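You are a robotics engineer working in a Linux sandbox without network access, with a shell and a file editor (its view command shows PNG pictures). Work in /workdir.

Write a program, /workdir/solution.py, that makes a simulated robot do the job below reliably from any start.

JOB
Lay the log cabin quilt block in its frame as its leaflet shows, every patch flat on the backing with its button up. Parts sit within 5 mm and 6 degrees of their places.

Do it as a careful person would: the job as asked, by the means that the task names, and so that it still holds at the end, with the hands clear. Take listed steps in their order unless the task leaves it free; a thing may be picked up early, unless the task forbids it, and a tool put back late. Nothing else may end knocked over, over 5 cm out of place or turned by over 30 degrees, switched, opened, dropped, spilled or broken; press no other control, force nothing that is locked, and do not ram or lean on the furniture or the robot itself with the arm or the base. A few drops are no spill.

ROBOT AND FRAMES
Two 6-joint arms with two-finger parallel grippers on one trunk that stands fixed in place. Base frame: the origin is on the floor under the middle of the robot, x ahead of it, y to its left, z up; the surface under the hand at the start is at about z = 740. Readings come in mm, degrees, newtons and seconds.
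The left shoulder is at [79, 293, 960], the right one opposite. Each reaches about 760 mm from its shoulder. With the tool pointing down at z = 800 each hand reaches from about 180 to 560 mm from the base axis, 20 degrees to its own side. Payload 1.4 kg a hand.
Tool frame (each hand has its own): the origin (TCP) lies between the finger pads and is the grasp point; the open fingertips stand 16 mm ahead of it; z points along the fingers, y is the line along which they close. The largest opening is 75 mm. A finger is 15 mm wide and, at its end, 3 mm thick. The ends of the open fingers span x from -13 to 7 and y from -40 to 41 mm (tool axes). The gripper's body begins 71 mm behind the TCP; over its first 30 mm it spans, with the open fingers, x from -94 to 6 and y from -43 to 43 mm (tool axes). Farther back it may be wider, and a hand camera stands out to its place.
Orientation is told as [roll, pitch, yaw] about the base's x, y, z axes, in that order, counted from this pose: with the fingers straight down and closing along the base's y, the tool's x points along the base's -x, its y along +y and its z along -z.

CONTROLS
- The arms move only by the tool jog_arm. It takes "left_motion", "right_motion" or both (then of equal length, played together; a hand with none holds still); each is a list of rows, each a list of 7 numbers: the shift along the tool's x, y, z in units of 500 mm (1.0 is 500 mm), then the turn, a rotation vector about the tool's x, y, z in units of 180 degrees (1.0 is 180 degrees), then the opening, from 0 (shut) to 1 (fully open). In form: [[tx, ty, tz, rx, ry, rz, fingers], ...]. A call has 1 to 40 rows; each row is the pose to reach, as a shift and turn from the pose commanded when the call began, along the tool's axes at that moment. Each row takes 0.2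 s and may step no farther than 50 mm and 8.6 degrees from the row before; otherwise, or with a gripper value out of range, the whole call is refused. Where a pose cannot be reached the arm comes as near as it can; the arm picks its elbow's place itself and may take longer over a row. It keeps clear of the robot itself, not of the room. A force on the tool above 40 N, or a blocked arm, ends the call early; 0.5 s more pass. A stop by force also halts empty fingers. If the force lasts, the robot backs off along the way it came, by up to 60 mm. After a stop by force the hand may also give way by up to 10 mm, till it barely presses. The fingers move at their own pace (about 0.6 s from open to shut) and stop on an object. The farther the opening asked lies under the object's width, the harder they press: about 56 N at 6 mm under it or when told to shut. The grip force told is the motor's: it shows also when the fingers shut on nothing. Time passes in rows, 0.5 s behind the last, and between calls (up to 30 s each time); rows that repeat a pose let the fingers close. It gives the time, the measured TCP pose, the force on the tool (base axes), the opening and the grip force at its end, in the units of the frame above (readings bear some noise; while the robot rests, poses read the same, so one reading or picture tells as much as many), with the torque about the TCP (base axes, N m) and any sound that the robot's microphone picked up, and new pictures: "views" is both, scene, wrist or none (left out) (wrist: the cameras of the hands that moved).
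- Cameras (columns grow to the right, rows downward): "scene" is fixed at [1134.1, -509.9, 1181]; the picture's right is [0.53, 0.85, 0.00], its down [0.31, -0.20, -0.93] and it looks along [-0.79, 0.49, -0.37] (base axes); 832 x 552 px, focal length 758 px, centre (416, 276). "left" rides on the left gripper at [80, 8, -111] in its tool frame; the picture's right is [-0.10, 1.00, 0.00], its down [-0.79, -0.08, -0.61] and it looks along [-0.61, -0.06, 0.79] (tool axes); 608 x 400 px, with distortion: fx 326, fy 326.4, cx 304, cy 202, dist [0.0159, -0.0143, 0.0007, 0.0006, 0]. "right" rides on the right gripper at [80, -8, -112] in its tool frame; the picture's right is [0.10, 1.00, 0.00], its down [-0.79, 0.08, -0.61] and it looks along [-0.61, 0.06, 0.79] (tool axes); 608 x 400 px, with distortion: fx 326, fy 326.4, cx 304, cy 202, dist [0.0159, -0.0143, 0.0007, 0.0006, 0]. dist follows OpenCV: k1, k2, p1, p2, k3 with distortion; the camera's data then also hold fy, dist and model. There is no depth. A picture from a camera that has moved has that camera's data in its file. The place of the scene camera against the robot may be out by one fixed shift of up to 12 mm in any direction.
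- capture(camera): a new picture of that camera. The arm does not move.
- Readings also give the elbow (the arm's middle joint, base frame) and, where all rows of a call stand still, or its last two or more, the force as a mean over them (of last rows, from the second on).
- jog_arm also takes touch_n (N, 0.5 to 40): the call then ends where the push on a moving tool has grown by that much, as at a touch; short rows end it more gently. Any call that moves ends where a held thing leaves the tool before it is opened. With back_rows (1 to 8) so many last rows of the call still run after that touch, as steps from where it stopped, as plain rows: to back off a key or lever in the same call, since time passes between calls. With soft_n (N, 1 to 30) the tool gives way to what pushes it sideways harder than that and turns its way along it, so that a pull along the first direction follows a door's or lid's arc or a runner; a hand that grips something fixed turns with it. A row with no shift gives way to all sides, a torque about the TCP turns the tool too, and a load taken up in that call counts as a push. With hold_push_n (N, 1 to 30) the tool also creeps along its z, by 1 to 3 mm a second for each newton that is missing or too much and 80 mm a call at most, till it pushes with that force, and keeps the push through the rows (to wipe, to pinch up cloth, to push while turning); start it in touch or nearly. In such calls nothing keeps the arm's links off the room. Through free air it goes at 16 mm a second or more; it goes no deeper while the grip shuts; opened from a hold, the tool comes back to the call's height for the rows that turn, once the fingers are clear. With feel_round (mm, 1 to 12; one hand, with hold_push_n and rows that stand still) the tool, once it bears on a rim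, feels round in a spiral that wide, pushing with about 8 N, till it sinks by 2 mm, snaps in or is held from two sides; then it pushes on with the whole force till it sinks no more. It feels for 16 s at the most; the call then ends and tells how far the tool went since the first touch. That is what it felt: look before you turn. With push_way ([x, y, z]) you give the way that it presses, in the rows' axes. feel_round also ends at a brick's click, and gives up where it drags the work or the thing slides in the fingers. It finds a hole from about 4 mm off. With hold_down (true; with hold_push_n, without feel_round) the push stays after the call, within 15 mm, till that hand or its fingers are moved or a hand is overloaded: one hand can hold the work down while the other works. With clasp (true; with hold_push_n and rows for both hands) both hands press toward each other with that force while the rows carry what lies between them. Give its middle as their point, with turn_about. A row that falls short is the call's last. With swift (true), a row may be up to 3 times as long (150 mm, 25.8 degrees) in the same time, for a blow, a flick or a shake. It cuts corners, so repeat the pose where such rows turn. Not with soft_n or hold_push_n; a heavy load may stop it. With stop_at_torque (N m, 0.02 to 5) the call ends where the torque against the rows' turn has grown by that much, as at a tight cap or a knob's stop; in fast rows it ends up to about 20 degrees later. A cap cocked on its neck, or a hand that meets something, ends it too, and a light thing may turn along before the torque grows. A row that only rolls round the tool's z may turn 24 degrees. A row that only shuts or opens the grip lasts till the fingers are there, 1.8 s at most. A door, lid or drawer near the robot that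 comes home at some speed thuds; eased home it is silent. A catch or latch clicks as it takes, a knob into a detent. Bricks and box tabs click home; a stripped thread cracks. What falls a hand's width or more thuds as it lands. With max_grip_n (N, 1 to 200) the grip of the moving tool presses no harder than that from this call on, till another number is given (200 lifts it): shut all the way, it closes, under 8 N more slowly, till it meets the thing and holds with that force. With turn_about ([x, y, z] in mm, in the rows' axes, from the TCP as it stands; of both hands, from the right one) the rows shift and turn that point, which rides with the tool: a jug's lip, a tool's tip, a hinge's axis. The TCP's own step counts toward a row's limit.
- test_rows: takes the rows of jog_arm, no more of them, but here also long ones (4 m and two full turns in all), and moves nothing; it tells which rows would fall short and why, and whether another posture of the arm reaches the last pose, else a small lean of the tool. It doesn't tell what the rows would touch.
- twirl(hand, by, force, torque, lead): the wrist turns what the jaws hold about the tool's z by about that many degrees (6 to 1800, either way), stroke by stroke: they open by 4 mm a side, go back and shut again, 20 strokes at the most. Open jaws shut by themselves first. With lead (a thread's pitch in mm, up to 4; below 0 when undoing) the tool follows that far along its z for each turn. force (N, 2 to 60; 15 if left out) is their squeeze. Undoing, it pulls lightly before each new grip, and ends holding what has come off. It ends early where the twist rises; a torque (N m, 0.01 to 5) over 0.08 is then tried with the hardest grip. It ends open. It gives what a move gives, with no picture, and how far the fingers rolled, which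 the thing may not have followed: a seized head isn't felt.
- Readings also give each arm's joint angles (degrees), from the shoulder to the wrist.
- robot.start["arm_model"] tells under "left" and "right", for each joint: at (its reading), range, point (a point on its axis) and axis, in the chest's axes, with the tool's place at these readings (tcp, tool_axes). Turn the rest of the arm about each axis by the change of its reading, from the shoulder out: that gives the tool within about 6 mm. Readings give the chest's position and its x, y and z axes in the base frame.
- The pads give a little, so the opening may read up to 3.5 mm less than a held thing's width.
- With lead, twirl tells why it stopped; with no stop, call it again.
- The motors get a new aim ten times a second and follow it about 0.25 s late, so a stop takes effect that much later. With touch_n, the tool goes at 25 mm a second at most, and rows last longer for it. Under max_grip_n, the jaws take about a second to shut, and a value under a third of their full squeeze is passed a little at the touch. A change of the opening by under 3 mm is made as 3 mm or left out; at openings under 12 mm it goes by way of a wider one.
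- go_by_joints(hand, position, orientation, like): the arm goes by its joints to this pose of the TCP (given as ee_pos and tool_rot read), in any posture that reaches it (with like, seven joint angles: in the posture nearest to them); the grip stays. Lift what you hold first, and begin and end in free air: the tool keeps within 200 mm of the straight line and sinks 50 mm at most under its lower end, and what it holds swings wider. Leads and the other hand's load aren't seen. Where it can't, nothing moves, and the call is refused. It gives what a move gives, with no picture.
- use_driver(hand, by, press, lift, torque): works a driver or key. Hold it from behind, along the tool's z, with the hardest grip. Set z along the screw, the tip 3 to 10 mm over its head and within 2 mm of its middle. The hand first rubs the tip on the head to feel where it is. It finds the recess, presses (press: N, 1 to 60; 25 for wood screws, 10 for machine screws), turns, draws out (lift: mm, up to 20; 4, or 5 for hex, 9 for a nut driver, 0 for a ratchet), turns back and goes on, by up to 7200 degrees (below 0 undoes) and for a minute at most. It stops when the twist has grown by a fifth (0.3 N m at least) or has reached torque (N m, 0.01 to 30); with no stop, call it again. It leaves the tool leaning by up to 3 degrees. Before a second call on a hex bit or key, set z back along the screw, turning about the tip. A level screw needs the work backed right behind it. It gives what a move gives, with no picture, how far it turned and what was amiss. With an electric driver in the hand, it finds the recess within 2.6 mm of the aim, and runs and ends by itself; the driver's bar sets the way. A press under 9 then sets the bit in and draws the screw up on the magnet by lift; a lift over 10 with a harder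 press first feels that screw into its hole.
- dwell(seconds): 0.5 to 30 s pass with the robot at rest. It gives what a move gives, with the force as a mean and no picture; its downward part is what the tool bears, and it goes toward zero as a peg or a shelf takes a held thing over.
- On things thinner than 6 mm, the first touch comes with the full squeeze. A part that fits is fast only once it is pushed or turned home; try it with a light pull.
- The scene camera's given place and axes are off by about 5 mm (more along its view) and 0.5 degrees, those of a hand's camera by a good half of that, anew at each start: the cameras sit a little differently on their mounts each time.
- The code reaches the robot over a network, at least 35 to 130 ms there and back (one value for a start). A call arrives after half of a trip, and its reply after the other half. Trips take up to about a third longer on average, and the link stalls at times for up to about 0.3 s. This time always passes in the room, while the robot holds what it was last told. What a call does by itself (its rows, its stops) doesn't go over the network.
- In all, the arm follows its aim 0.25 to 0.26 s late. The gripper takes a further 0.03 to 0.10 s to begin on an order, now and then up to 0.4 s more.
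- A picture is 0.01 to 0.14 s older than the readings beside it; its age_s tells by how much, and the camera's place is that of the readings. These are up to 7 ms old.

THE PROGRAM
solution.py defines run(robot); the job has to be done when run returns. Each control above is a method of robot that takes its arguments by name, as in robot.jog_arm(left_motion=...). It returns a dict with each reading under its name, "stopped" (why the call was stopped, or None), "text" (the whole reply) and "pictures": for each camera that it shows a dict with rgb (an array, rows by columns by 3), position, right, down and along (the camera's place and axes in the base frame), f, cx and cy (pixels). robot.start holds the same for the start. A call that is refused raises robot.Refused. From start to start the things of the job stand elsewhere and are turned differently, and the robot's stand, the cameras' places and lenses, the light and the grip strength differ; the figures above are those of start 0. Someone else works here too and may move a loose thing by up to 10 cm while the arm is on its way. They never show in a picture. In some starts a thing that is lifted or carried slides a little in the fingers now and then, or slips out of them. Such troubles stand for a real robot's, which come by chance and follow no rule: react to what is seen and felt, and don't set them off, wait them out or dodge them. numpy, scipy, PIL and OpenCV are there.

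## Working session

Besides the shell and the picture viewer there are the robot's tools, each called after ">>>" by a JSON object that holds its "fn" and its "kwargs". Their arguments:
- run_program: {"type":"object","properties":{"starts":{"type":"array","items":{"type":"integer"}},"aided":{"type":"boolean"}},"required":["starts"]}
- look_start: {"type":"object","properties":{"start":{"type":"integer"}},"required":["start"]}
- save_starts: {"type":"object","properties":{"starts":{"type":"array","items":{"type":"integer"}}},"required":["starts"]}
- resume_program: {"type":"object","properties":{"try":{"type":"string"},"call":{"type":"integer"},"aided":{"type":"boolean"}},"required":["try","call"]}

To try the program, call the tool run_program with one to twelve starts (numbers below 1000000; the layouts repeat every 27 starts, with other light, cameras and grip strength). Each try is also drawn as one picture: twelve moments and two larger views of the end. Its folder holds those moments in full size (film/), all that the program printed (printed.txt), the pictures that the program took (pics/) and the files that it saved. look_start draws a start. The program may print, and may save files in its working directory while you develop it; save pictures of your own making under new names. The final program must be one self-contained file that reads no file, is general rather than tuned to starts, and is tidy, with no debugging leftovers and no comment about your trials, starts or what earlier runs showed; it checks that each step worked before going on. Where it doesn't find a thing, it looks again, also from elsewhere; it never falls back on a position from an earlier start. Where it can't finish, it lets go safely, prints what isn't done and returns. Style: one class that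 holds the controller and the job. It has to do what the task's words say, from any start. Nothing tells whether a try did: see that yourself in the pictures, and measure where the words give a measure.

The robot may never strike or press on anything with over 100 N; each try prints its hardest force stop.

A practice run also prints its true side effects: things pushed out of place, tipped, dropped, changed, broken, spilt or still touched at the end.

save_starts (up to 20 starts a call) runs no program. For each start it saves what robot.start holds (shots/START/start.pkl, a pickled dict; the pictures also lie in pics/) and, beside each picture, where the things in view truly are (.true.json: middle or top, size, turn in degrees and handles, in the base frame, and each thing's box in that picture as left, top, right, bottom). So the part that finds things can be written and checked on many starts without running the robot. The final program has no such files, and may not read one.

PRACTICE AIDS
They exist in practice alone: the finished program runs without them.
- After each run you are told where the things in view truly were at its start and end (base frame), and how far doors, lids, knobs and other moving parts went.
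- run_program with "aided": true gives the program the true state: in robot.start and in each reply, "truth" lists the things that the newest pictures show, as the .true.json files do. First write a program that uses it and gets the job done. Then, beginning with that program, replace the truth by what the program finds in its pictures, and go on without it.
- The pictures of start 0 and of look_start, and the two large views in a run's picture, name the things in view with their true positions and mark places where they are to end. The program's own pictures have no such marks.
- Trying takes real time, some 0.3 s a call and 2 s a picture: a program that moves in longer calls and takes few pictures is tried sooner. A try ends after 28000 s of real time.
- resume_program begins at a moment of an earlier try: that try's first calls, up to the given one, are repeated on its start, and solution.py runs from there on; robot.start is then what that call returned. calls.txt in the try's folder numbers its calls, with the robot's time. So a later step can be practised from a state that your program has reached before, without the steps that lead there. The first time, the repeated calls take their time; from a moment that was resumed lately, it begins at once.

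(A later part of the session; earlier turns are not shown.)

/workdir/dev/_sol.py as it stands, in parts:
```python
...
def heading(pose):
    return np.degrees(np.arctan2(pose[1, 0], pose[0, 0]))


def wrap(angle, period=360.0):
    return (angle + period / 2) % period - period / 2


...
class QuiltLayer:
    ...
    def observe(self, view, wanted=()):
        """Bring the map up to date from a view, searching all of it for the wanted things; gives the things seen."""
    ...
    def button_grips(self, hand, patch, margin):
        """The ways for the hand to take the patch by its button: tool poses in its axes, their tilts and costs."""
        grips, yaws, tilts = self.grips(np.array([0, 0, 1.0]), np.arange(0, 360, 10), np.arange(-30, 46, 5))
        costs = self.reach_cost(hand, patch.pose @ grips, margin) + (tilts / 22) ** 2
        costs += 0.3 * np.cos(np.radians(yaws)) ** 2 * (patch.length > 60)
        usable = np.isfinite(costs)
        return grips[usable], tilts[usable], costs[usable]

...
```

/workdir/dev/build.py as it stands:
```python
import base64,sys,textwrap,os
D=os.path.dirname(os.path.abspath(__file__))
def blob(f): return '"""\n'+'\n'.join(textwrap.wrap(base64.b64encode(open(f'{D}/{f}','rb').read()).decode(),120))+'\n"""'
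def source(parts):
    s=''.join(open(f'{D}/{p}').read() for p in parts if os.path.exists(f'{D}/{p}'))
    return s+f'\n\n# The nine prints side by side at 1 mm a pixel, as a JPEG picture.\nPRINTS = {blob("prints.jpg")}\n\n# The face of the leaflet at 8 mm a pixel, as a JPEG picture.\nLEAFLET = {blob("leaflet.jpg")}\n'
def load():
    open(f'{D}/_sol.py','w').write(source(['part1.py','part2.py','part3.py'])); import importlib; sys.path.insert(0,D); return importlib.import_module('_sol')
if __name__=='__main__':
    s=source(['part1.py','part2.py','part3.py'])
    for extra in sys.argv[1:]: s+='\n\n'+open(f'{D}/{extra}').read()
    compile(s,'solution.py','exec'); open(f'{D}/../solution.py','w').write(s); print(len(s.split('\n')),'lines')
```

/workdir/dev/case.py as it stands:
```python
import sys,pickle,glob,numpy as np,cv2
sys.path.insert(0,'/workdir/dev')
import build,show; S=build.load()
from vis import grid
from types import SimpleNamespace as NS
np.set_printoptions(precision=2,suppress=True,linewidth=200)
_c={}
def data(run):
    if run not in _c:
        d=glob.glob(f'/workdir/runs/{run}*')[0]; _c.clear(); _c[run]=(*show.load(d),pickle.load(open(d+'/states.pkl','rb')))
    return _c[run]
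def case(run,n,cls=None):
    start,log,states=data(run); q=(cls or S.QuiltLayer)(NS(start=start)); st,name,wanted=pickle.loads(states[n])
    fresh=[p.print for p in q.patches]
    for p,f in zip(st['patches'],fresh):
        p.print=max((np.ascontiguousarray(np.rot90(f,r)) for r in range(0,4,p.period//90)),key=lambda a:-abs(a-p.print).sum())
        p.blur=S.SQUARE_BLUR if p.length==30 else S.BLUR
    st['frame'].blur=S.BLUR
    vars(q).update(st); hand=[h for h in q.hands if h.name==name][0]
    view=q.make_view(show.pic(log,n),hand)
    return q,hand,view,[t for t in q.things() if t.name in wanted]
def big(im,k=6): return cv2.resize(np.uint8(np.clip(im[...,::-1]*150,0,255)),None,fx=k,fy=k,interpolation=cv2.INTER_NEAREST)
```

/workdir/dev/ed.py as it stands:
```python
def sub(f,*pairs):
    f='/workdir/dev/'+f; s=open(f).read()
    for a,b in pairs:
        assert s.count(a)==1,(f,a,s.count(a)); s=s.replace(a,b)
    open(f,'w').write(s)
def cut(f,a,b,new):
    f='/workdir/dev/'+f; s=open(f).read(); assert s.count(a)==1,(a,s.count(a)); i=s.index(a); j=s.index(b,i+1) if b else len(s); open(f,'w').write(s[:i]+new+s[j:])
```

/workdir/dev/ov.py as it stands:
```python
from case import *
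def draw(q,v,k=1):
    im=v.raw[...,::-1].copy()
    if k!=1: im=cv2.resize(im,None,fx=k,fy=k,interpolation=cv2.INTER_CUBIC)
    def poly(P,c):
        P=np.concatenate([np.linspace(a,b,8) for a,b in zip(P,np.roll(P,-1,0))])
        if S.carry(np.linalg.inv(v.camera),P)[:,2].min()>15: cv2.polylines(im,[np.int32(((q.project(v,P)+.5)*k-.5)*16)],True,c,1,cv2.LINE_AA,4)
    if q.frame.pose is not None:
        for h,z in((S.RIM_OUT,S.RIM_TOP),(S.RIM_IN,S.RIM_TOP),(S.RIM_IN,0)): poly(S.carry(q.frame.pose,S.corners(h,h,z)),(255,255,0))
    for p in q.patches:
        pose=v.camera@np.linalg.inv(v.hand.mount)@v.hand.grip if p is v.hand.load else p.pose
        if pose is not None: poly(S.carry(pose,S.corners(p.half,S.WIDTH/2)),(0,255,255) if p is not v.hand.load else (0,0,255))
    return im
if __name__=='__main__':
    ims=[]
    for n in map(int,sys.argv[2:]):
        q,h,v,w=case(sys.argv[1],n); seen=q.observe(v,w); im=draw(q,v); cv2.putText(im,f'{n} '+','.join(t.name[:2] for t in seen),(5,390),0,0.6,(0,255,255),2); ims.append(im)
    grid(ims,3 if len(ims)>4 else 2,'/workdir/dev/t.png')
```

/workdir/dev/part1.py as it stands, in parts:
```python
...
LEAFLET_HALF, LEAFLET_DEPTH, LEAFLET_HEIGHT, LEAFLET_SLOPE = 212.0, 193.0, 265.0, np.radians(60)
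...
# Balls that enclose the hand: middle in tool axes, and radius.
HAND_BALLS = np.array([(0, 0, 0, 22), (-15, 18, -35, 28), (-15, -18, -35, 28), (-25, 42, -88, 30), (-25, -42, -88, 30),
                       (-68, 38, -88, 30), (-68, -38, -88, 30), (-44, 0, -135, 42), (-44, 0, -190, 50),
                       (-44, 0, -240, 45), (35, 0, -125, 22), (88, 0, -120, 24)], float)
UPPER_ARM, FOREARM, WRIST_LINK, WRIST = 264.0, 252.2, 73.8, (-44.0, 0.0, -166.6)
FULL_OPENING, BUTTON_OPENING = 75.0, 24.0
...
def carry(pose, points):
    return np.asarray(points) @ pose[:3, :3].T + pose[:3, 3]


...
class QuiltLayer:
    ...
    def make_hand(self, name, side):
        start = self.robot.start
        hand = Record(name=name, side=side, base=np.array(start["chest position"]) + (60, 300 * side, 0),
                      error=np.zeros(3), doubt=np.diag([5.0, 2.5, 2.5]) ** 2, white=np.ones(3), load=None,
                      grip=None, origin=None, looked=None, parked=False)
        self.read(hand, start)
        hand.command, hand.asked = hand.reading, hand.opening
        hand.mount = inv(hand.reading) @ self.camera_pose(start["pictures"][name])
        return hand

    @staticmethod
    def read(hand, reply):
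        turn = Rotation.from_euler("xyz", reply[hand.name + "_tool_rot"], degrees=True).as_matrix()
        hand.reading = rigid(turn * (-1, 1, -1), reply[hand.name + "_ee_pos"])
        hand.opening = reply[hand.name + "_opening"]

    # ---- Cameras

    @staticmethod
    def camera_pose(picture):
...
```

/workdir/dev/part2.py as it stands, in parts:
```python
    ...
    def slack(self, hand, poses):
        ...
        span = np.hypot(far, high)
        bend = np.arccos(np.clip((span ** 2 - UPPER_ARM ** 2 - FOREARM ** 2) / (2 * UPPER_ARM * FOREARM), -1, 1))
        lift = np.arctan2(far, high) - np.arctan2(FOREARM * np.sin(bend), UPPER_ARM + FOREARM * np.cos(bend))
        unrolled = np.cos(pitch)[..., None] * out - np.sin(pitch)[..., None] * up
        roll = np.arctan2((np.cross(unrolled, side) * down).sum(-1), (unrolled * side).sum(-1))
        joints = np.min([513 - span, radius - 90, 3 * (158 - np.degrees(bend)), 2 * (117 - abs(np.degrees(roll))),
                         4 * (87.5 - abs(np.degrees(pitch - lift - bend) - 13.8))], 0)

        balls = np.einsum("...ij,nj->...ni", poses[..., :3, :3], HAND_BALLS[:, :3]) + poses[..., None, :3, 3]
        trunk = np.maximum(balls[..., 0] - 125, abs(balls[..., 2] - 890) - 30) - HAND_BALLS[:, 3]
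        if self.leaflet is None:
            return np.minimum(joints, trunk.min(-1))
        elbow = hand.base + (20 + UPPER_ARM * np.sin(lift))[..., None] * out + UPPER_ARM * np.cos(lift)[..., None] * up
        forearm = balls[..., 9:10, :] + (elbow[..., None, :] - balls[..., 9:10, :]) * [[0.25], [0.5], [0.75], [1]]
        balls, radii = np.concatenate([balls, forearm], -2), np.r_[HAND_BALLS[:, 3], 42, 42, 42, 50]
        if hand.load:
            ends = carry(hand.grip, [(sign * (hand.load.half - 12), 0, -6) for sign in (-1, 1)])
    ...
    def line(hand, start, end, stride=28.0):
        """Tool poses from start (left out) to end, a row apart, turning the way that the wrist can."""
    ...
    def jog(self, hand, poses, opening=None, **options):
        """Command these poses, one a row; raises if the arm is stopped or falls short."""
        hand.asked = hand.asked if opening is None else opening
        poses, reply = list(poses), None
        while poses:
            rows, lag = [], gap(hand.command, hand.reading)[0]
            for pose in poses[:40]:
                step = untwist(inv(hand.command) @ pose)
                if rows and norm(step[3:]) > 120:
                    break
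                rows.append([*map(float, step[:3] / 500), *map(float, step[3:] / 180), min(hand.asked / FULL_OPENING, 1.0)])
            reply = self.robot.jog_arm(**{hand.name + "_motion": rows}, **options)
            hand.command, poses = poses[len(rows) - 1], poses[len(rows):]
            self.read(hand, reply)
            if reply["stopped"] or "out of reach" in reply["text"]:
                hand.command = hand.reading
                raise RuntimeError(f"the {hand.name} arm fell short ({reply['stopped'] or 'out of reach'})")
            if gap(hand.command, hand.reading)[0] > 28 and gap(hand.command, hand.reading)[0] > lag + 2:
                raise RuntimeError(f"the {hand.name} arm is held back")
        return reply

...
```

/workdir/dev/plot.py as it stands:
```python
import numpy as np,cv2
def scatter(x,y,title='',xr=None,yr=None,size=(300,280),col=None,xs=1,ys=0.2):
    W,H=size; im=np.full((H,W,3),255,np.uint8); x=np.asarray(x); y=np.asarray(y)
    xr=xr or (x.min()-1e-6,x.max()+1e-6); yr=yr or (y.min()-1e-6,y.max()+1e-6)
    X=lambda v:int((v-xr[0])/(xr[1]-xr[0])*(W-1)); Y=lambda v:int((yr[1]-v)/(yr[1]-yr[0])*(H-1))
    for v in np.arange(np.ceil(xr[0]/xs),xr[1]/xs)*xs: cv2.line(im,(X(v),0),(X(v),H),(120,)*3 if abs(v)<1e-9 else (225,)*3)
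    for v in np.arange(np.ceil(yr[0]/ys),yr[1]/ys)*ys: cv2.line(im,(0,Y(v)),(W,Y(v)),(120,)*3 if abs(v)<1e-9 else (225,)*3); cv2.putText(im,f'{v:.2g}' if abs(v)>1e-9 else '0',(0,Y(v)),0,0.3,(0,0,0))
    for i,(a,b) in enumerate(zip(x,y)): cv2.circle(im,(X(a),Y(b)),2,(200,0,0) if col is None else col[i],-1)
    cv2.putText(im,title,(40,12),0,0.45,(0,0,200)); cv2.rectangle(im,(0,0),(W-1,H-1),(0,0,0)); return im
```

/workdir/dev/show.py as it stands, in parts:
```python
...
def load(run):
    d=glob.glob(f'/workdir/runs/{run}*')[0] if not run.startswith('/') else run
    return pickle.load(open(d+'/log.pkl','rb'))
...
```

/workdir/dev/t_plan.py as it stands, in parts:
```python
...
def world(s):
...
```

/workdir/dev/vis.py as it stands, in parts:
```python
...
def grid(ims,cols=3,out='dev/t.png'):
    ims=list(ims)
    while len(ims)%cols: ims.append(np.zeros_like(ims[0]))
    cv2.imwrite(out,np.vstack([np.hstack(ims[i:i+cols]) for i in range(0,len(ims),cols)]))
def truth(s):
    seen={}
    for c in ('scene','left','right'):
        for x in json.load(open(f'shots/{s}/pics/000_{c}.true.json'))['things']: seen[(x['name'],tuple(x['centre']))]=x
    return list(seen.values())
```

```bash
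cd /workdir && python - <<'E'
import sys; sys.path.insert(0,'dev')
from ed import sub,cut
sub('part1.py',("""HAND_BALLS = np.array([(0, 0, 0, 22), (-15, 18, -35, 28), (-15, -18, -35, 28), (-25, 42, -88, 30), (-25, -42, -88, 30),
                       (-68, 38, -88, 30), (-68, -38, -88, 30), (-44, 0, -135, 42), (-44, 0, -190, 50),
                       (-44, 0, -240, 45), (35, 0, -125, 22), (88, 0, -120, 24)], float)
""","""HAND_BALLS = np.array([(0, 0, 0, 18), (-12, 18, -30, 24), (-12, -18, -30, 24), (-15, 44, -62, 26), (-15, -44, -62, 26),
                       (-70, 38, -74, 32), (-70, -38, -74, 32), (-44, 0, -135, 42), (-44, 0, -190, 50),
                       (-44, 0, -240, 45), (35, 0, -125, 22), (88, 0, -120, 22)], float)
# The plate that carries the arms: its front, its middle below the shoulders and half its height; the shoulders' radius.
PLATE_FRONT, PLATE_DROP, PLATE_HALF, SHOULDER = 108.0, 127.0, 30.0, 60.0
"""))
cut('part2.py',"        balls = np.einsum(","    @staticmethod\n    def line(",'''        balls = HAND_BALLS
        if hand.load:
            ends = carry(hand.grip, [(sign * (hand.load.half - 12), 0, -6) for sign in (-1, 1)])
            balls = np.vstack([balls, np.column_stack([ends, (16, 16)])])
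        balls, radii = np.einsum("...ij,nj->...ni", poses[..., :3, :3], balls[:, :3]) + poses[..., None, :3, 3], balls[:, 3]
        x, y, z = np.moveaxis(balls - hand.base, -1, 0)
        plate = np.hypot(np.maximum(x - PLATE_FRONT, 0), np.maximum(abs(z + PLATE_DROP) - PLATE_HALF, 0))
        shoulder = norm([x, y, np.minimum(z + 60, 0)], axis=0) - SHOULDER
        limits = [joints, (np.minimum(plate, shoulder) - radii).min(-1)]
        for pose in hand.refused:
            limits.append(norm((poses - pose)[..., :3, :] * (50, 50, 50, 1), axis=(-2, -1)) - 15)
        if self.leaflet is not None:
            elbow = hand.base + (20 + UPPER_ARM * np.sin(lift))[..., None] * out + UPPER_ARM * np.cos(lift)[..., None] * up
            forearm = balls[..., 9:10, :] + (elbow[..., None, :] - balls[..., 9:10, :]) * [[0.25], [0.5], [0.75], [1]]
            x, y, z = np.moveaxis(carry(inv(self.leaflet), np.concatenate([balls, forearm], -2)), -1, 0)
            face = z * np.cos(LEAFLET_SLOPE) - y * np.sin(LEAFLET_SLOPE)
            section = np.max([face, y - LEAFLET_DEPTH, z - LEAFLET_HEIGHT, 0 * x], 0)
            distances = np.hypot(section, np.maximum(abs(x) - LEAFLET_HALF, 0)) - np.r_[radii, 42, 42, 42, 50]
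            limits.append(distances.min(-1) - 15)
        return np.min(limits, 0)

''')
sub('part1.py',("grip=None, origin=None, looked=None, parked=False)","grip=None, origin=None, looked=None, parked=False, refused=[])"))
sub('part2.py',("""                hand.command = hand.reading
                raise""","""                hand.refused.append(hand.command)
                hand.command = hand.reading
                raise"""))
E
cd dev; python - <<'E'
from vis import *
for s in range(27):
    t=[x for x in truth(s) if 'patch' in x['name']]
    near=[(int(max(x['size'][:2])),*[int(v) for v in x['centre'][:2]]) for x in t if x['centre'][0]<225]
    if near: print(s,near,end='; ')
import pickle
print({tuple(pickle.load(open(f'/workdir/shots/{s}/start.pkl','rb'))['chest position']) for s in range(0,40,4)})
E
cd ..; python dev/t_plan.py 2>&1 | cut -c1-200
```

```text
0 [ 480. -195.] [pir0] [pur10] Fl35 r5 [yel5] r5 r5 r0 r0 r0 r10 r10 r0 843 2s
1 [ 420. -225.] [pir5] [pur35] [crr10] Fl25 r0 r5 r0 r5 r0 r0 r10 r5 [pur35] r0 839 2s
2 [ 510. -210.] [rer0] [pir0] Fr30 r0 r5 RuntimeError('there is no way to move the white patch aside') 386 2s
4 [ 420. -180.] [grr5] [crr10] [rer10] [pul5] RuntimeError('there is no way to move the pink patch aside') 369 4s
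5 [465.  75.] [crl0] [pul25] Fl30 l5 l5 l15 l10 l5 l15 l15 r20 r10 653 2s
6 [345. -60.] [whr0] [crr5] [yer0] [grl10] [pur35] [rer10] Fl40 l5 r0 r0 r5 r0 r5 r0 l5 r5 1047 3s
7 [ 435. -150.] [whr0] [pul20] [crr5] [rer20] Fr30 r0 r0 r0 r0 r0 r0 r5 r20 r0 795 2s
8 [345. -60.] [crr0] [pur20] Fl20 l5 l5 r5 r5 r10 r0 r5 r0 r5 722 2s
/workdir/dev/t_plan.py:23: RuntimeWarning: invalid value encountered in arccos
  h,g,pose=q.plan_aside(p,place,keep); go(h,p.pose@g,pose@g); p.pose=pose; out.append(f'[{p.name[:2]}{h.name[0]}{np.degrees(np.arccos(-g[2,2])):.0f}]')
9 [435.  45.] [yelnan] [crl5] [grl10] Fl30 l5 l5 l5 l5 RuntimeError('there is no way to move the blue patch aside') 425 2s
10 [345.  60.] [tel5] [crr0] [whr20] [pur25] Fl15 l0 r0 r0 l0 l0 r20 r0 l5 r5 894 3s
11 [ 480. -210.] [ter0] Fr45 RuntimeError('there is no way to move the red patch aside') 233 1s
12 [ 450. -225.] [pir5] [whr0] Fr20 r0 r5 r0 r5 r5 r0 r5 [grl45] r0 [pul20] r0 864 2s
13 [ 450. -210.] [yer0] [pur20] [rer0] [whr30] Fr30 r0 r0 r5 r20 r5 r0 r20 r0 r5 771 2s
14 [ 510. -180.] [yer0] [ter0] [grr0] [rer0] [pur30] Fr40 r15 r5 r0 r0 r0 r15 [crr20] r0 r5 r10 886 3s
15 [ 420. -225.] [pul30] [pil5] Fr15 [rel25] r0 [yel5] r0 RuntimeError('there is no way to move the white patch aside') 596 2s
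16 [ 450. -225.] [pir0] [ter30] Fr25 [rel5] r0 r5 r5 r0 r10 r0 r5 r20 r0 794 2s
17 [ 375. -225.] [whr0] [pir5] [blr35] Fr45 r0 r5 r0 [tel30] r0 [bll0] r5 r10 r10 r20 [pul20] r0 977 3s
18 [405. -15.] [crl10] [blr30] [yer5] Fl30 r5 r0 r0 l0 r15 r0 r5 l5 l15 872 2s
19 [ 480. -210.] [crr5] [pur10] Fl30 r0 r20 r5 r10 [bll5] r0 r5 r0 [grl0] r5 r0 923 2s
20 [ 480. -225.] [crr5] [pir5] Fr30 r0 [yel5] r5 r0 r15 r20 r5 r0 r15 r10 737 2s
21 [ 510. -180.] [whr0] [pur20] Fr30 [rel30] r0 r20 r0 r5 r0 r15 r0 r20 r0 814 2s
22 [405. -15.] [crr0] [grl5] [whr5] [pul5] Fl25 r0 r0 r5 r5 r20 l0 r5 r5 l10 978 3s
23 r0 r5 l20 l20 [bll5] r5 r5 l20 l20 [pul25] r0 693 2s
24 [ 435. -225.] [crr5] [blr5] [pul20] [pir10] [rer30] Fr30 r0 r5 r0 r0 r5 r5 r5 r0 r20 858 2s
25 [ 510. -225.] [blr0] [rer0] [whr15] Fr25 r0 r10 r0 r5 r5 r5 r0 RuntimeError('there is no way to move the green patch aside') 627 2s
26 [ 405. -210.] [blr5] [pur30] [pir5] Fr35 r0 r0 r0 r5 r5 r0 r0 r10 [pur30] r0 816 2sTraceback (most recent call last):
  File "<stdin>", line 3, in <module>
  File "/workdir/dev/vis.py", line 28, in truth
    for x in json.load(open(f'shots/{s}/pics/000_{c}.true.json'))['things']: seen[(x['name'],tuple(x['centre']))]=x
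                       ~~~~^^^^^^^^^^^^^^^^^^^^^^^^^^^^^^^^^^^^^
FileNotFoundError: [Errno 2] No such file or directory: 'shots/0/pics/000_scene.true.json'
```

```bash
cd /workdir && python - <<'E'
import sys; sys.path.insert(0,'dev')
from t_plan import *
print({tuple(pickle.load(open(f'/workdir/shots/{s}/start.pkl','rb'))['chest position']) for s in range(0,40,4)})
for s in range(27):
    if s==3: continue
    q=world(s); out=[]
    for p in q.patches:
        n=[len(q.button_grips(h,p,6)[0]) for h in q.hands]
        if max(n)<25: out.append((p.name,p.pose[:2,3].round().tolist(),round(S.wrap(S.heading(p.pose),180)),n))
    if out: print(s,out,'leaf',q.leaflet[:2,3],round(S.heading(q.leaflet)))
E
```

```text
{(-0.2, 0.0, 960.0), (0.1, 0.0, 960.0), (-0.2, -0.0, 959.9), (-0.0, -0.0, 960.0), (0.0, 0.1, 960.0), (-0.2, 0.0, 960.1), (-0.1, 0.0, 959.9), (-0.1, -0.0, 960.0)}
2 [('white', [266.0, 263.0], -21, [0, 0])] leaf [547. 158.] -1
4 [('pink', [724.0, -93.0], -32, [0, 0])] leaf [591. 260.] 0
8 [('red', [190.0, -106.0], 71, [14, 8])] leaf [578. 202.] -1
9 [('blue', [259.0, 334.0], -41, [0, 0])] leaf [527. 273.] 0
10 [('green', [237.0, 328.0], -81, [0, 3])] leaf [531. 293.] -1
11 [('red', [683.0, 152.0], 63, [0, 0])] leaf [665. 173.] 1
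12 [('green', [666.0, 45.0], 56, [0, 4])] leaf [549. 178.] 0
15 [('white', [180.0, 152.0], -33, [0, 0])] leaf [472. 169.] 2
25 [('green', [187.0, 137.0], 88, [0, 0])] leaf [514. 197.] 1
```

```bash
cd /workdir && sed -n 306,346p dev/part1.py
```

```text
        face = cv2.copyMakeBorder(patch.print, *[margin] * 4, cv2.BORDER_REPLICATE)
        for depth, colour in ((solid, patch.print.mean((0, 1)) * 0.7), (top, face),
                              (button, 0.85 * patch.print[15, patch.length // 2])):
            image += np.clip(depth + 0.5, 0, 1)[..., None] * (colour - image)
        if patch.length > PITCH:
            area = solid > -4 if alone else top > 1
        elif alone:
            area = (solid > -4) & ((top > 0) | (solid < 1.5))
        else:
            area = (top > 0) | ((top > -2.5) & (solid < top + 0.3))
        return np.float32(image), np.float32(area), np.float32(button < -1.5)

    @staticmethod
    def pattern(patch, image, seen, sigma):
        """What is compared of a patch. The squares show little print, so their hue counts, free of all shade."""
        if patch.length > PITCH:
            return contrast(image, seen, sigma)
        own, hue = (colour / (colour.sum(-1, keepdims=True) + 1e-3) - 1 / 3
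                    for colour in (np.median(patch.print, (0, 1)), image))
        likeness = (hue @ own - norm(np.cross(hue, own), axis=2)) / (own @ own)
        likeness = np.float32(np.clip(likeness, 0, 1.3))[..., None].repeat(3, 2)
        return (blur(likeness, sigma, seen) - blur(likeness, 4, seen)) * seen[..., None]

    def print_evidence(self, view, item, coarseness):
        """The slopes and misses that tell how the patch must move for its print to match the picture."""
        patch, eye = item.thing, carry(inv(item.pose), view.camera[:3, 3])
        model, area, plain = self.appearance(patch, eye, item.alone and patch.length == PITCH)
        points = lattice(area.shape[1] / 2, area.shape[0] / 2)
        image, seen = self.sample(view, carry(item.pose, points), item.free)
        seen *= area * plain
        inner = cv2.erode(seen, np.ones((3, 3), np.uint8)) > 0
        item.share, item.score = seen.sum() / (area * plain).sum(), 0.0
        if inner.sum() < 60:
            return np.zeros((0, 6)), np.zeros(0)
        sigma, pixel = 0.4 * coarseness + 0.3, norm(eye) / view.focal[0]
        found = self.pattern(patch, image, seen, sigma)
        wanted = self.pattern(patch, model, seen, np.hypot(sigma, 0.9 * pixel))
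        agree, power = (found * wanted).sum(), (wanted ** 2).sum()
        tint = norm(chroma(image[inner].mean(0)) - chroma(model[inner].mean(0)))
        doubt = tint - 0.2 if patch.length > PITCH else 0.7 - agree / power
        item.score = agree / np.sqrt(power * (found ** 2).sum() + 1e-9) - max(0, doubt)
```

```bash
cd /workdir/dev && python - <<'E'
from case import *
from plot import scatter
q,h,v,w=case('016_start23',288)
ims=[]
for n in (288,83,56):
    q,h,v,w=case('016_start23' if n!=56 else '016_start0',n)
    lin=v.rgb[...,0]-1.25*v.rgb[...,2]; lg=np.log((v.rgb[...,0]+.05)/(v.rgb[...,2]+.05))
    ims+=[v.raw[...,::-1].copy(),cv2.cvtColor(np.uint8(np.clip(128+lin*300,0,255)),8),cv2.cvtColor(np.uint8(np.clip(40+lg*200,0,255)),8)]
grid(ims,3,'t.png')
E
```

```text
(no output)
```

View /workdir/dev/t.png

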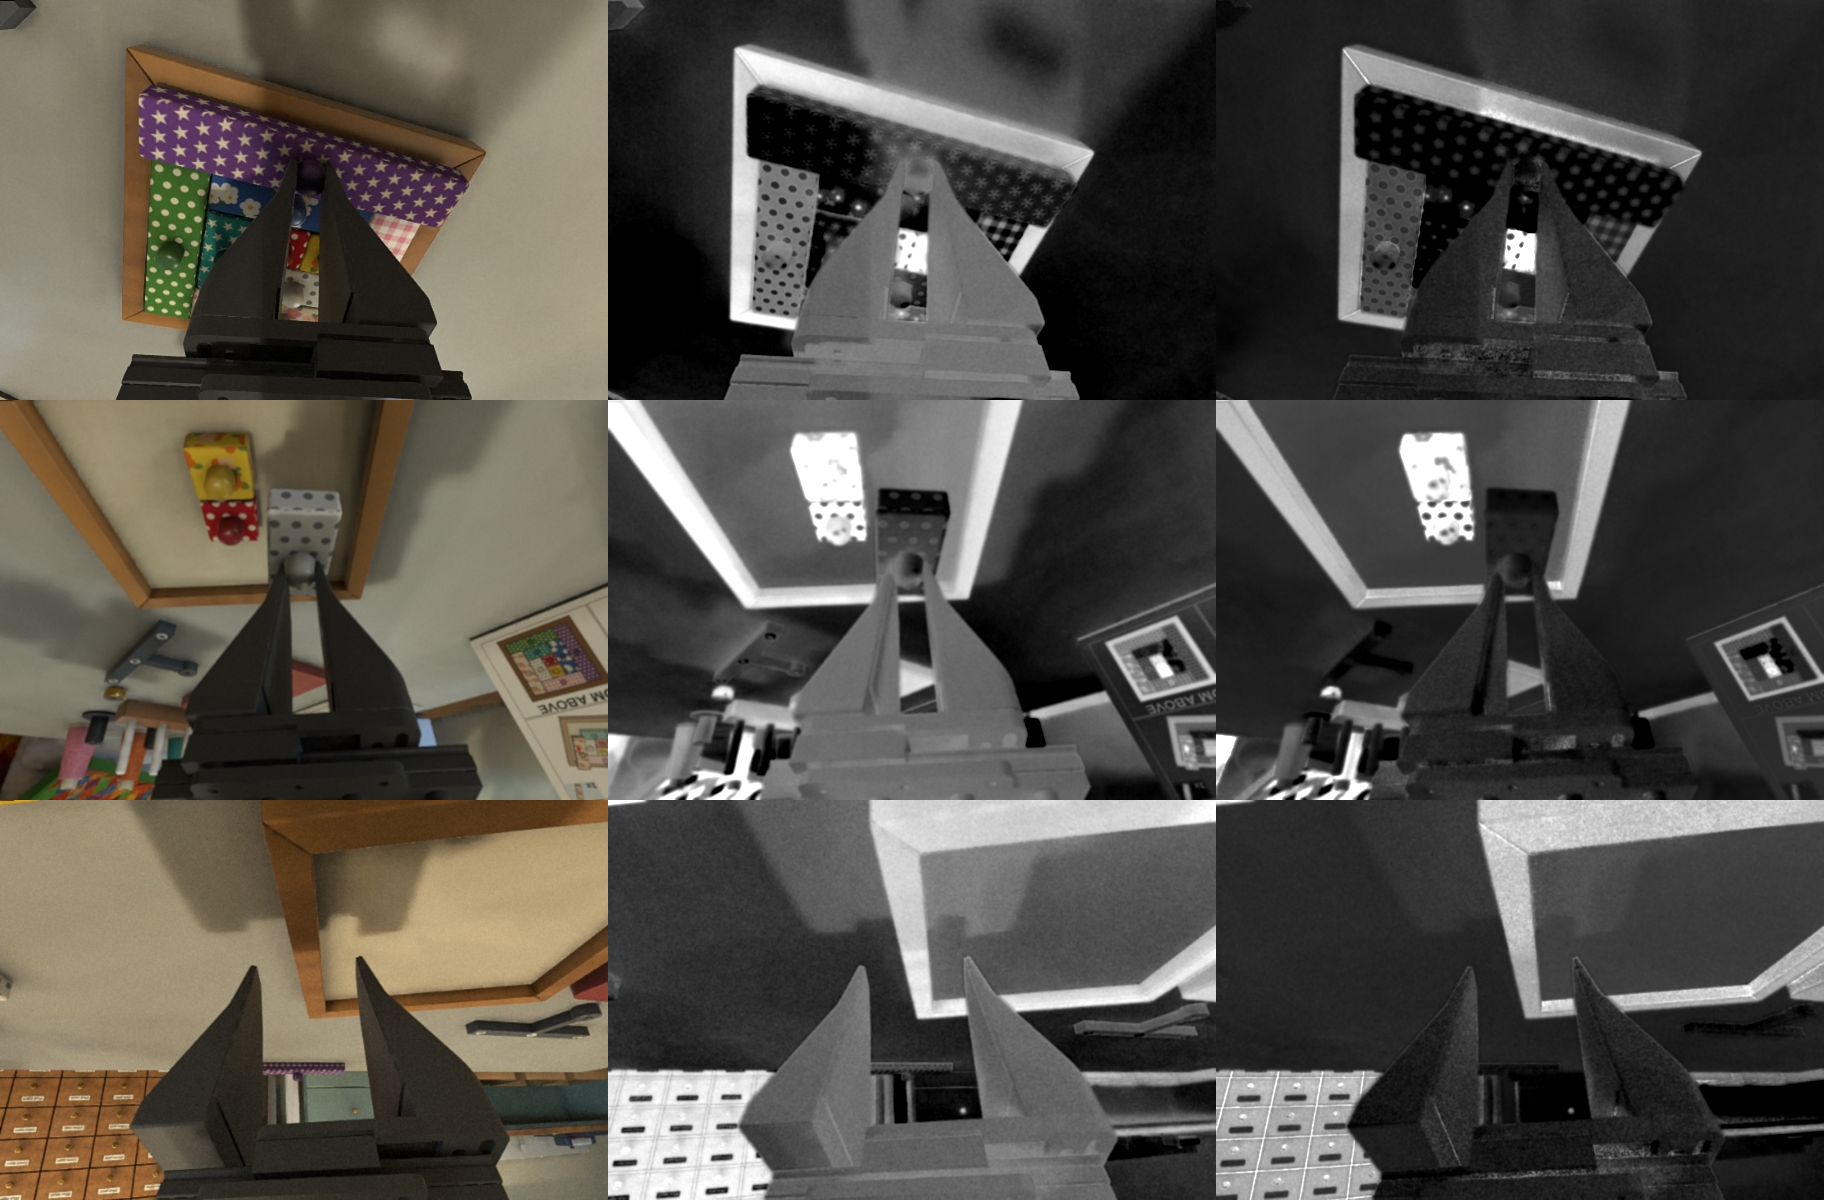

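```bash
cd /workdir/dev && python - <<'E'
from case import *
import ov
ims=[]
for n in (286,288):
    q,h,v,w=case('016_start23',n); rec=[]
    orig=q.edge_offsets
    def spy(field,pixels,normals,radius):
        m,f=orig(field,pixels,normals,radius); rec.append((pixels,normals,m,f)); return m,f
    q.edge_offsets=spy
    oe=q.rim_evidence
    def ev(view,item,c):
        r=oe(view,item,c); rec[-1]+=(abs(r[0]).sum(1)>0,item.score,item.share); return r
    q.rim_evidence=ev
    before=q.frame.pose; seen=q.observe(v,w); print(n,[t.name for t in seen],h.error,(np.linalg.inv(before)@q.frame.pose)[:3,3],len(rec),rec[-1][5:])
    im=cv2.resize(v.raw[...,::-1].copy(),None,fx=1.5,fy=1.5); P,N,m,f,u=rec[-1][:5]
    for p,nn,mm,uu in zip(P,N,m,u):
        cv2.circle(im,tuple(np.int32((p+.5)*1.5)),2,(0,255,0) if uu else (0,0,255),-1)
    ims.append(im)
grid(ims,2,'t.png')
E
```

```text
286 ['purple', 'yellow', 'teal', 'green', 'frame'] [ 3.06 -2.67 -1.2 ] [ 3.45 -2.9   0.  ] 21 (np.float64(1.0), 1.0)
288 ['purple', 'teal', 'green', 'frame'] [ 3.03 -2.58 -1.29] [0.76 0.9  0.  ] 9 (np.float64(1.0), 1.0)
```

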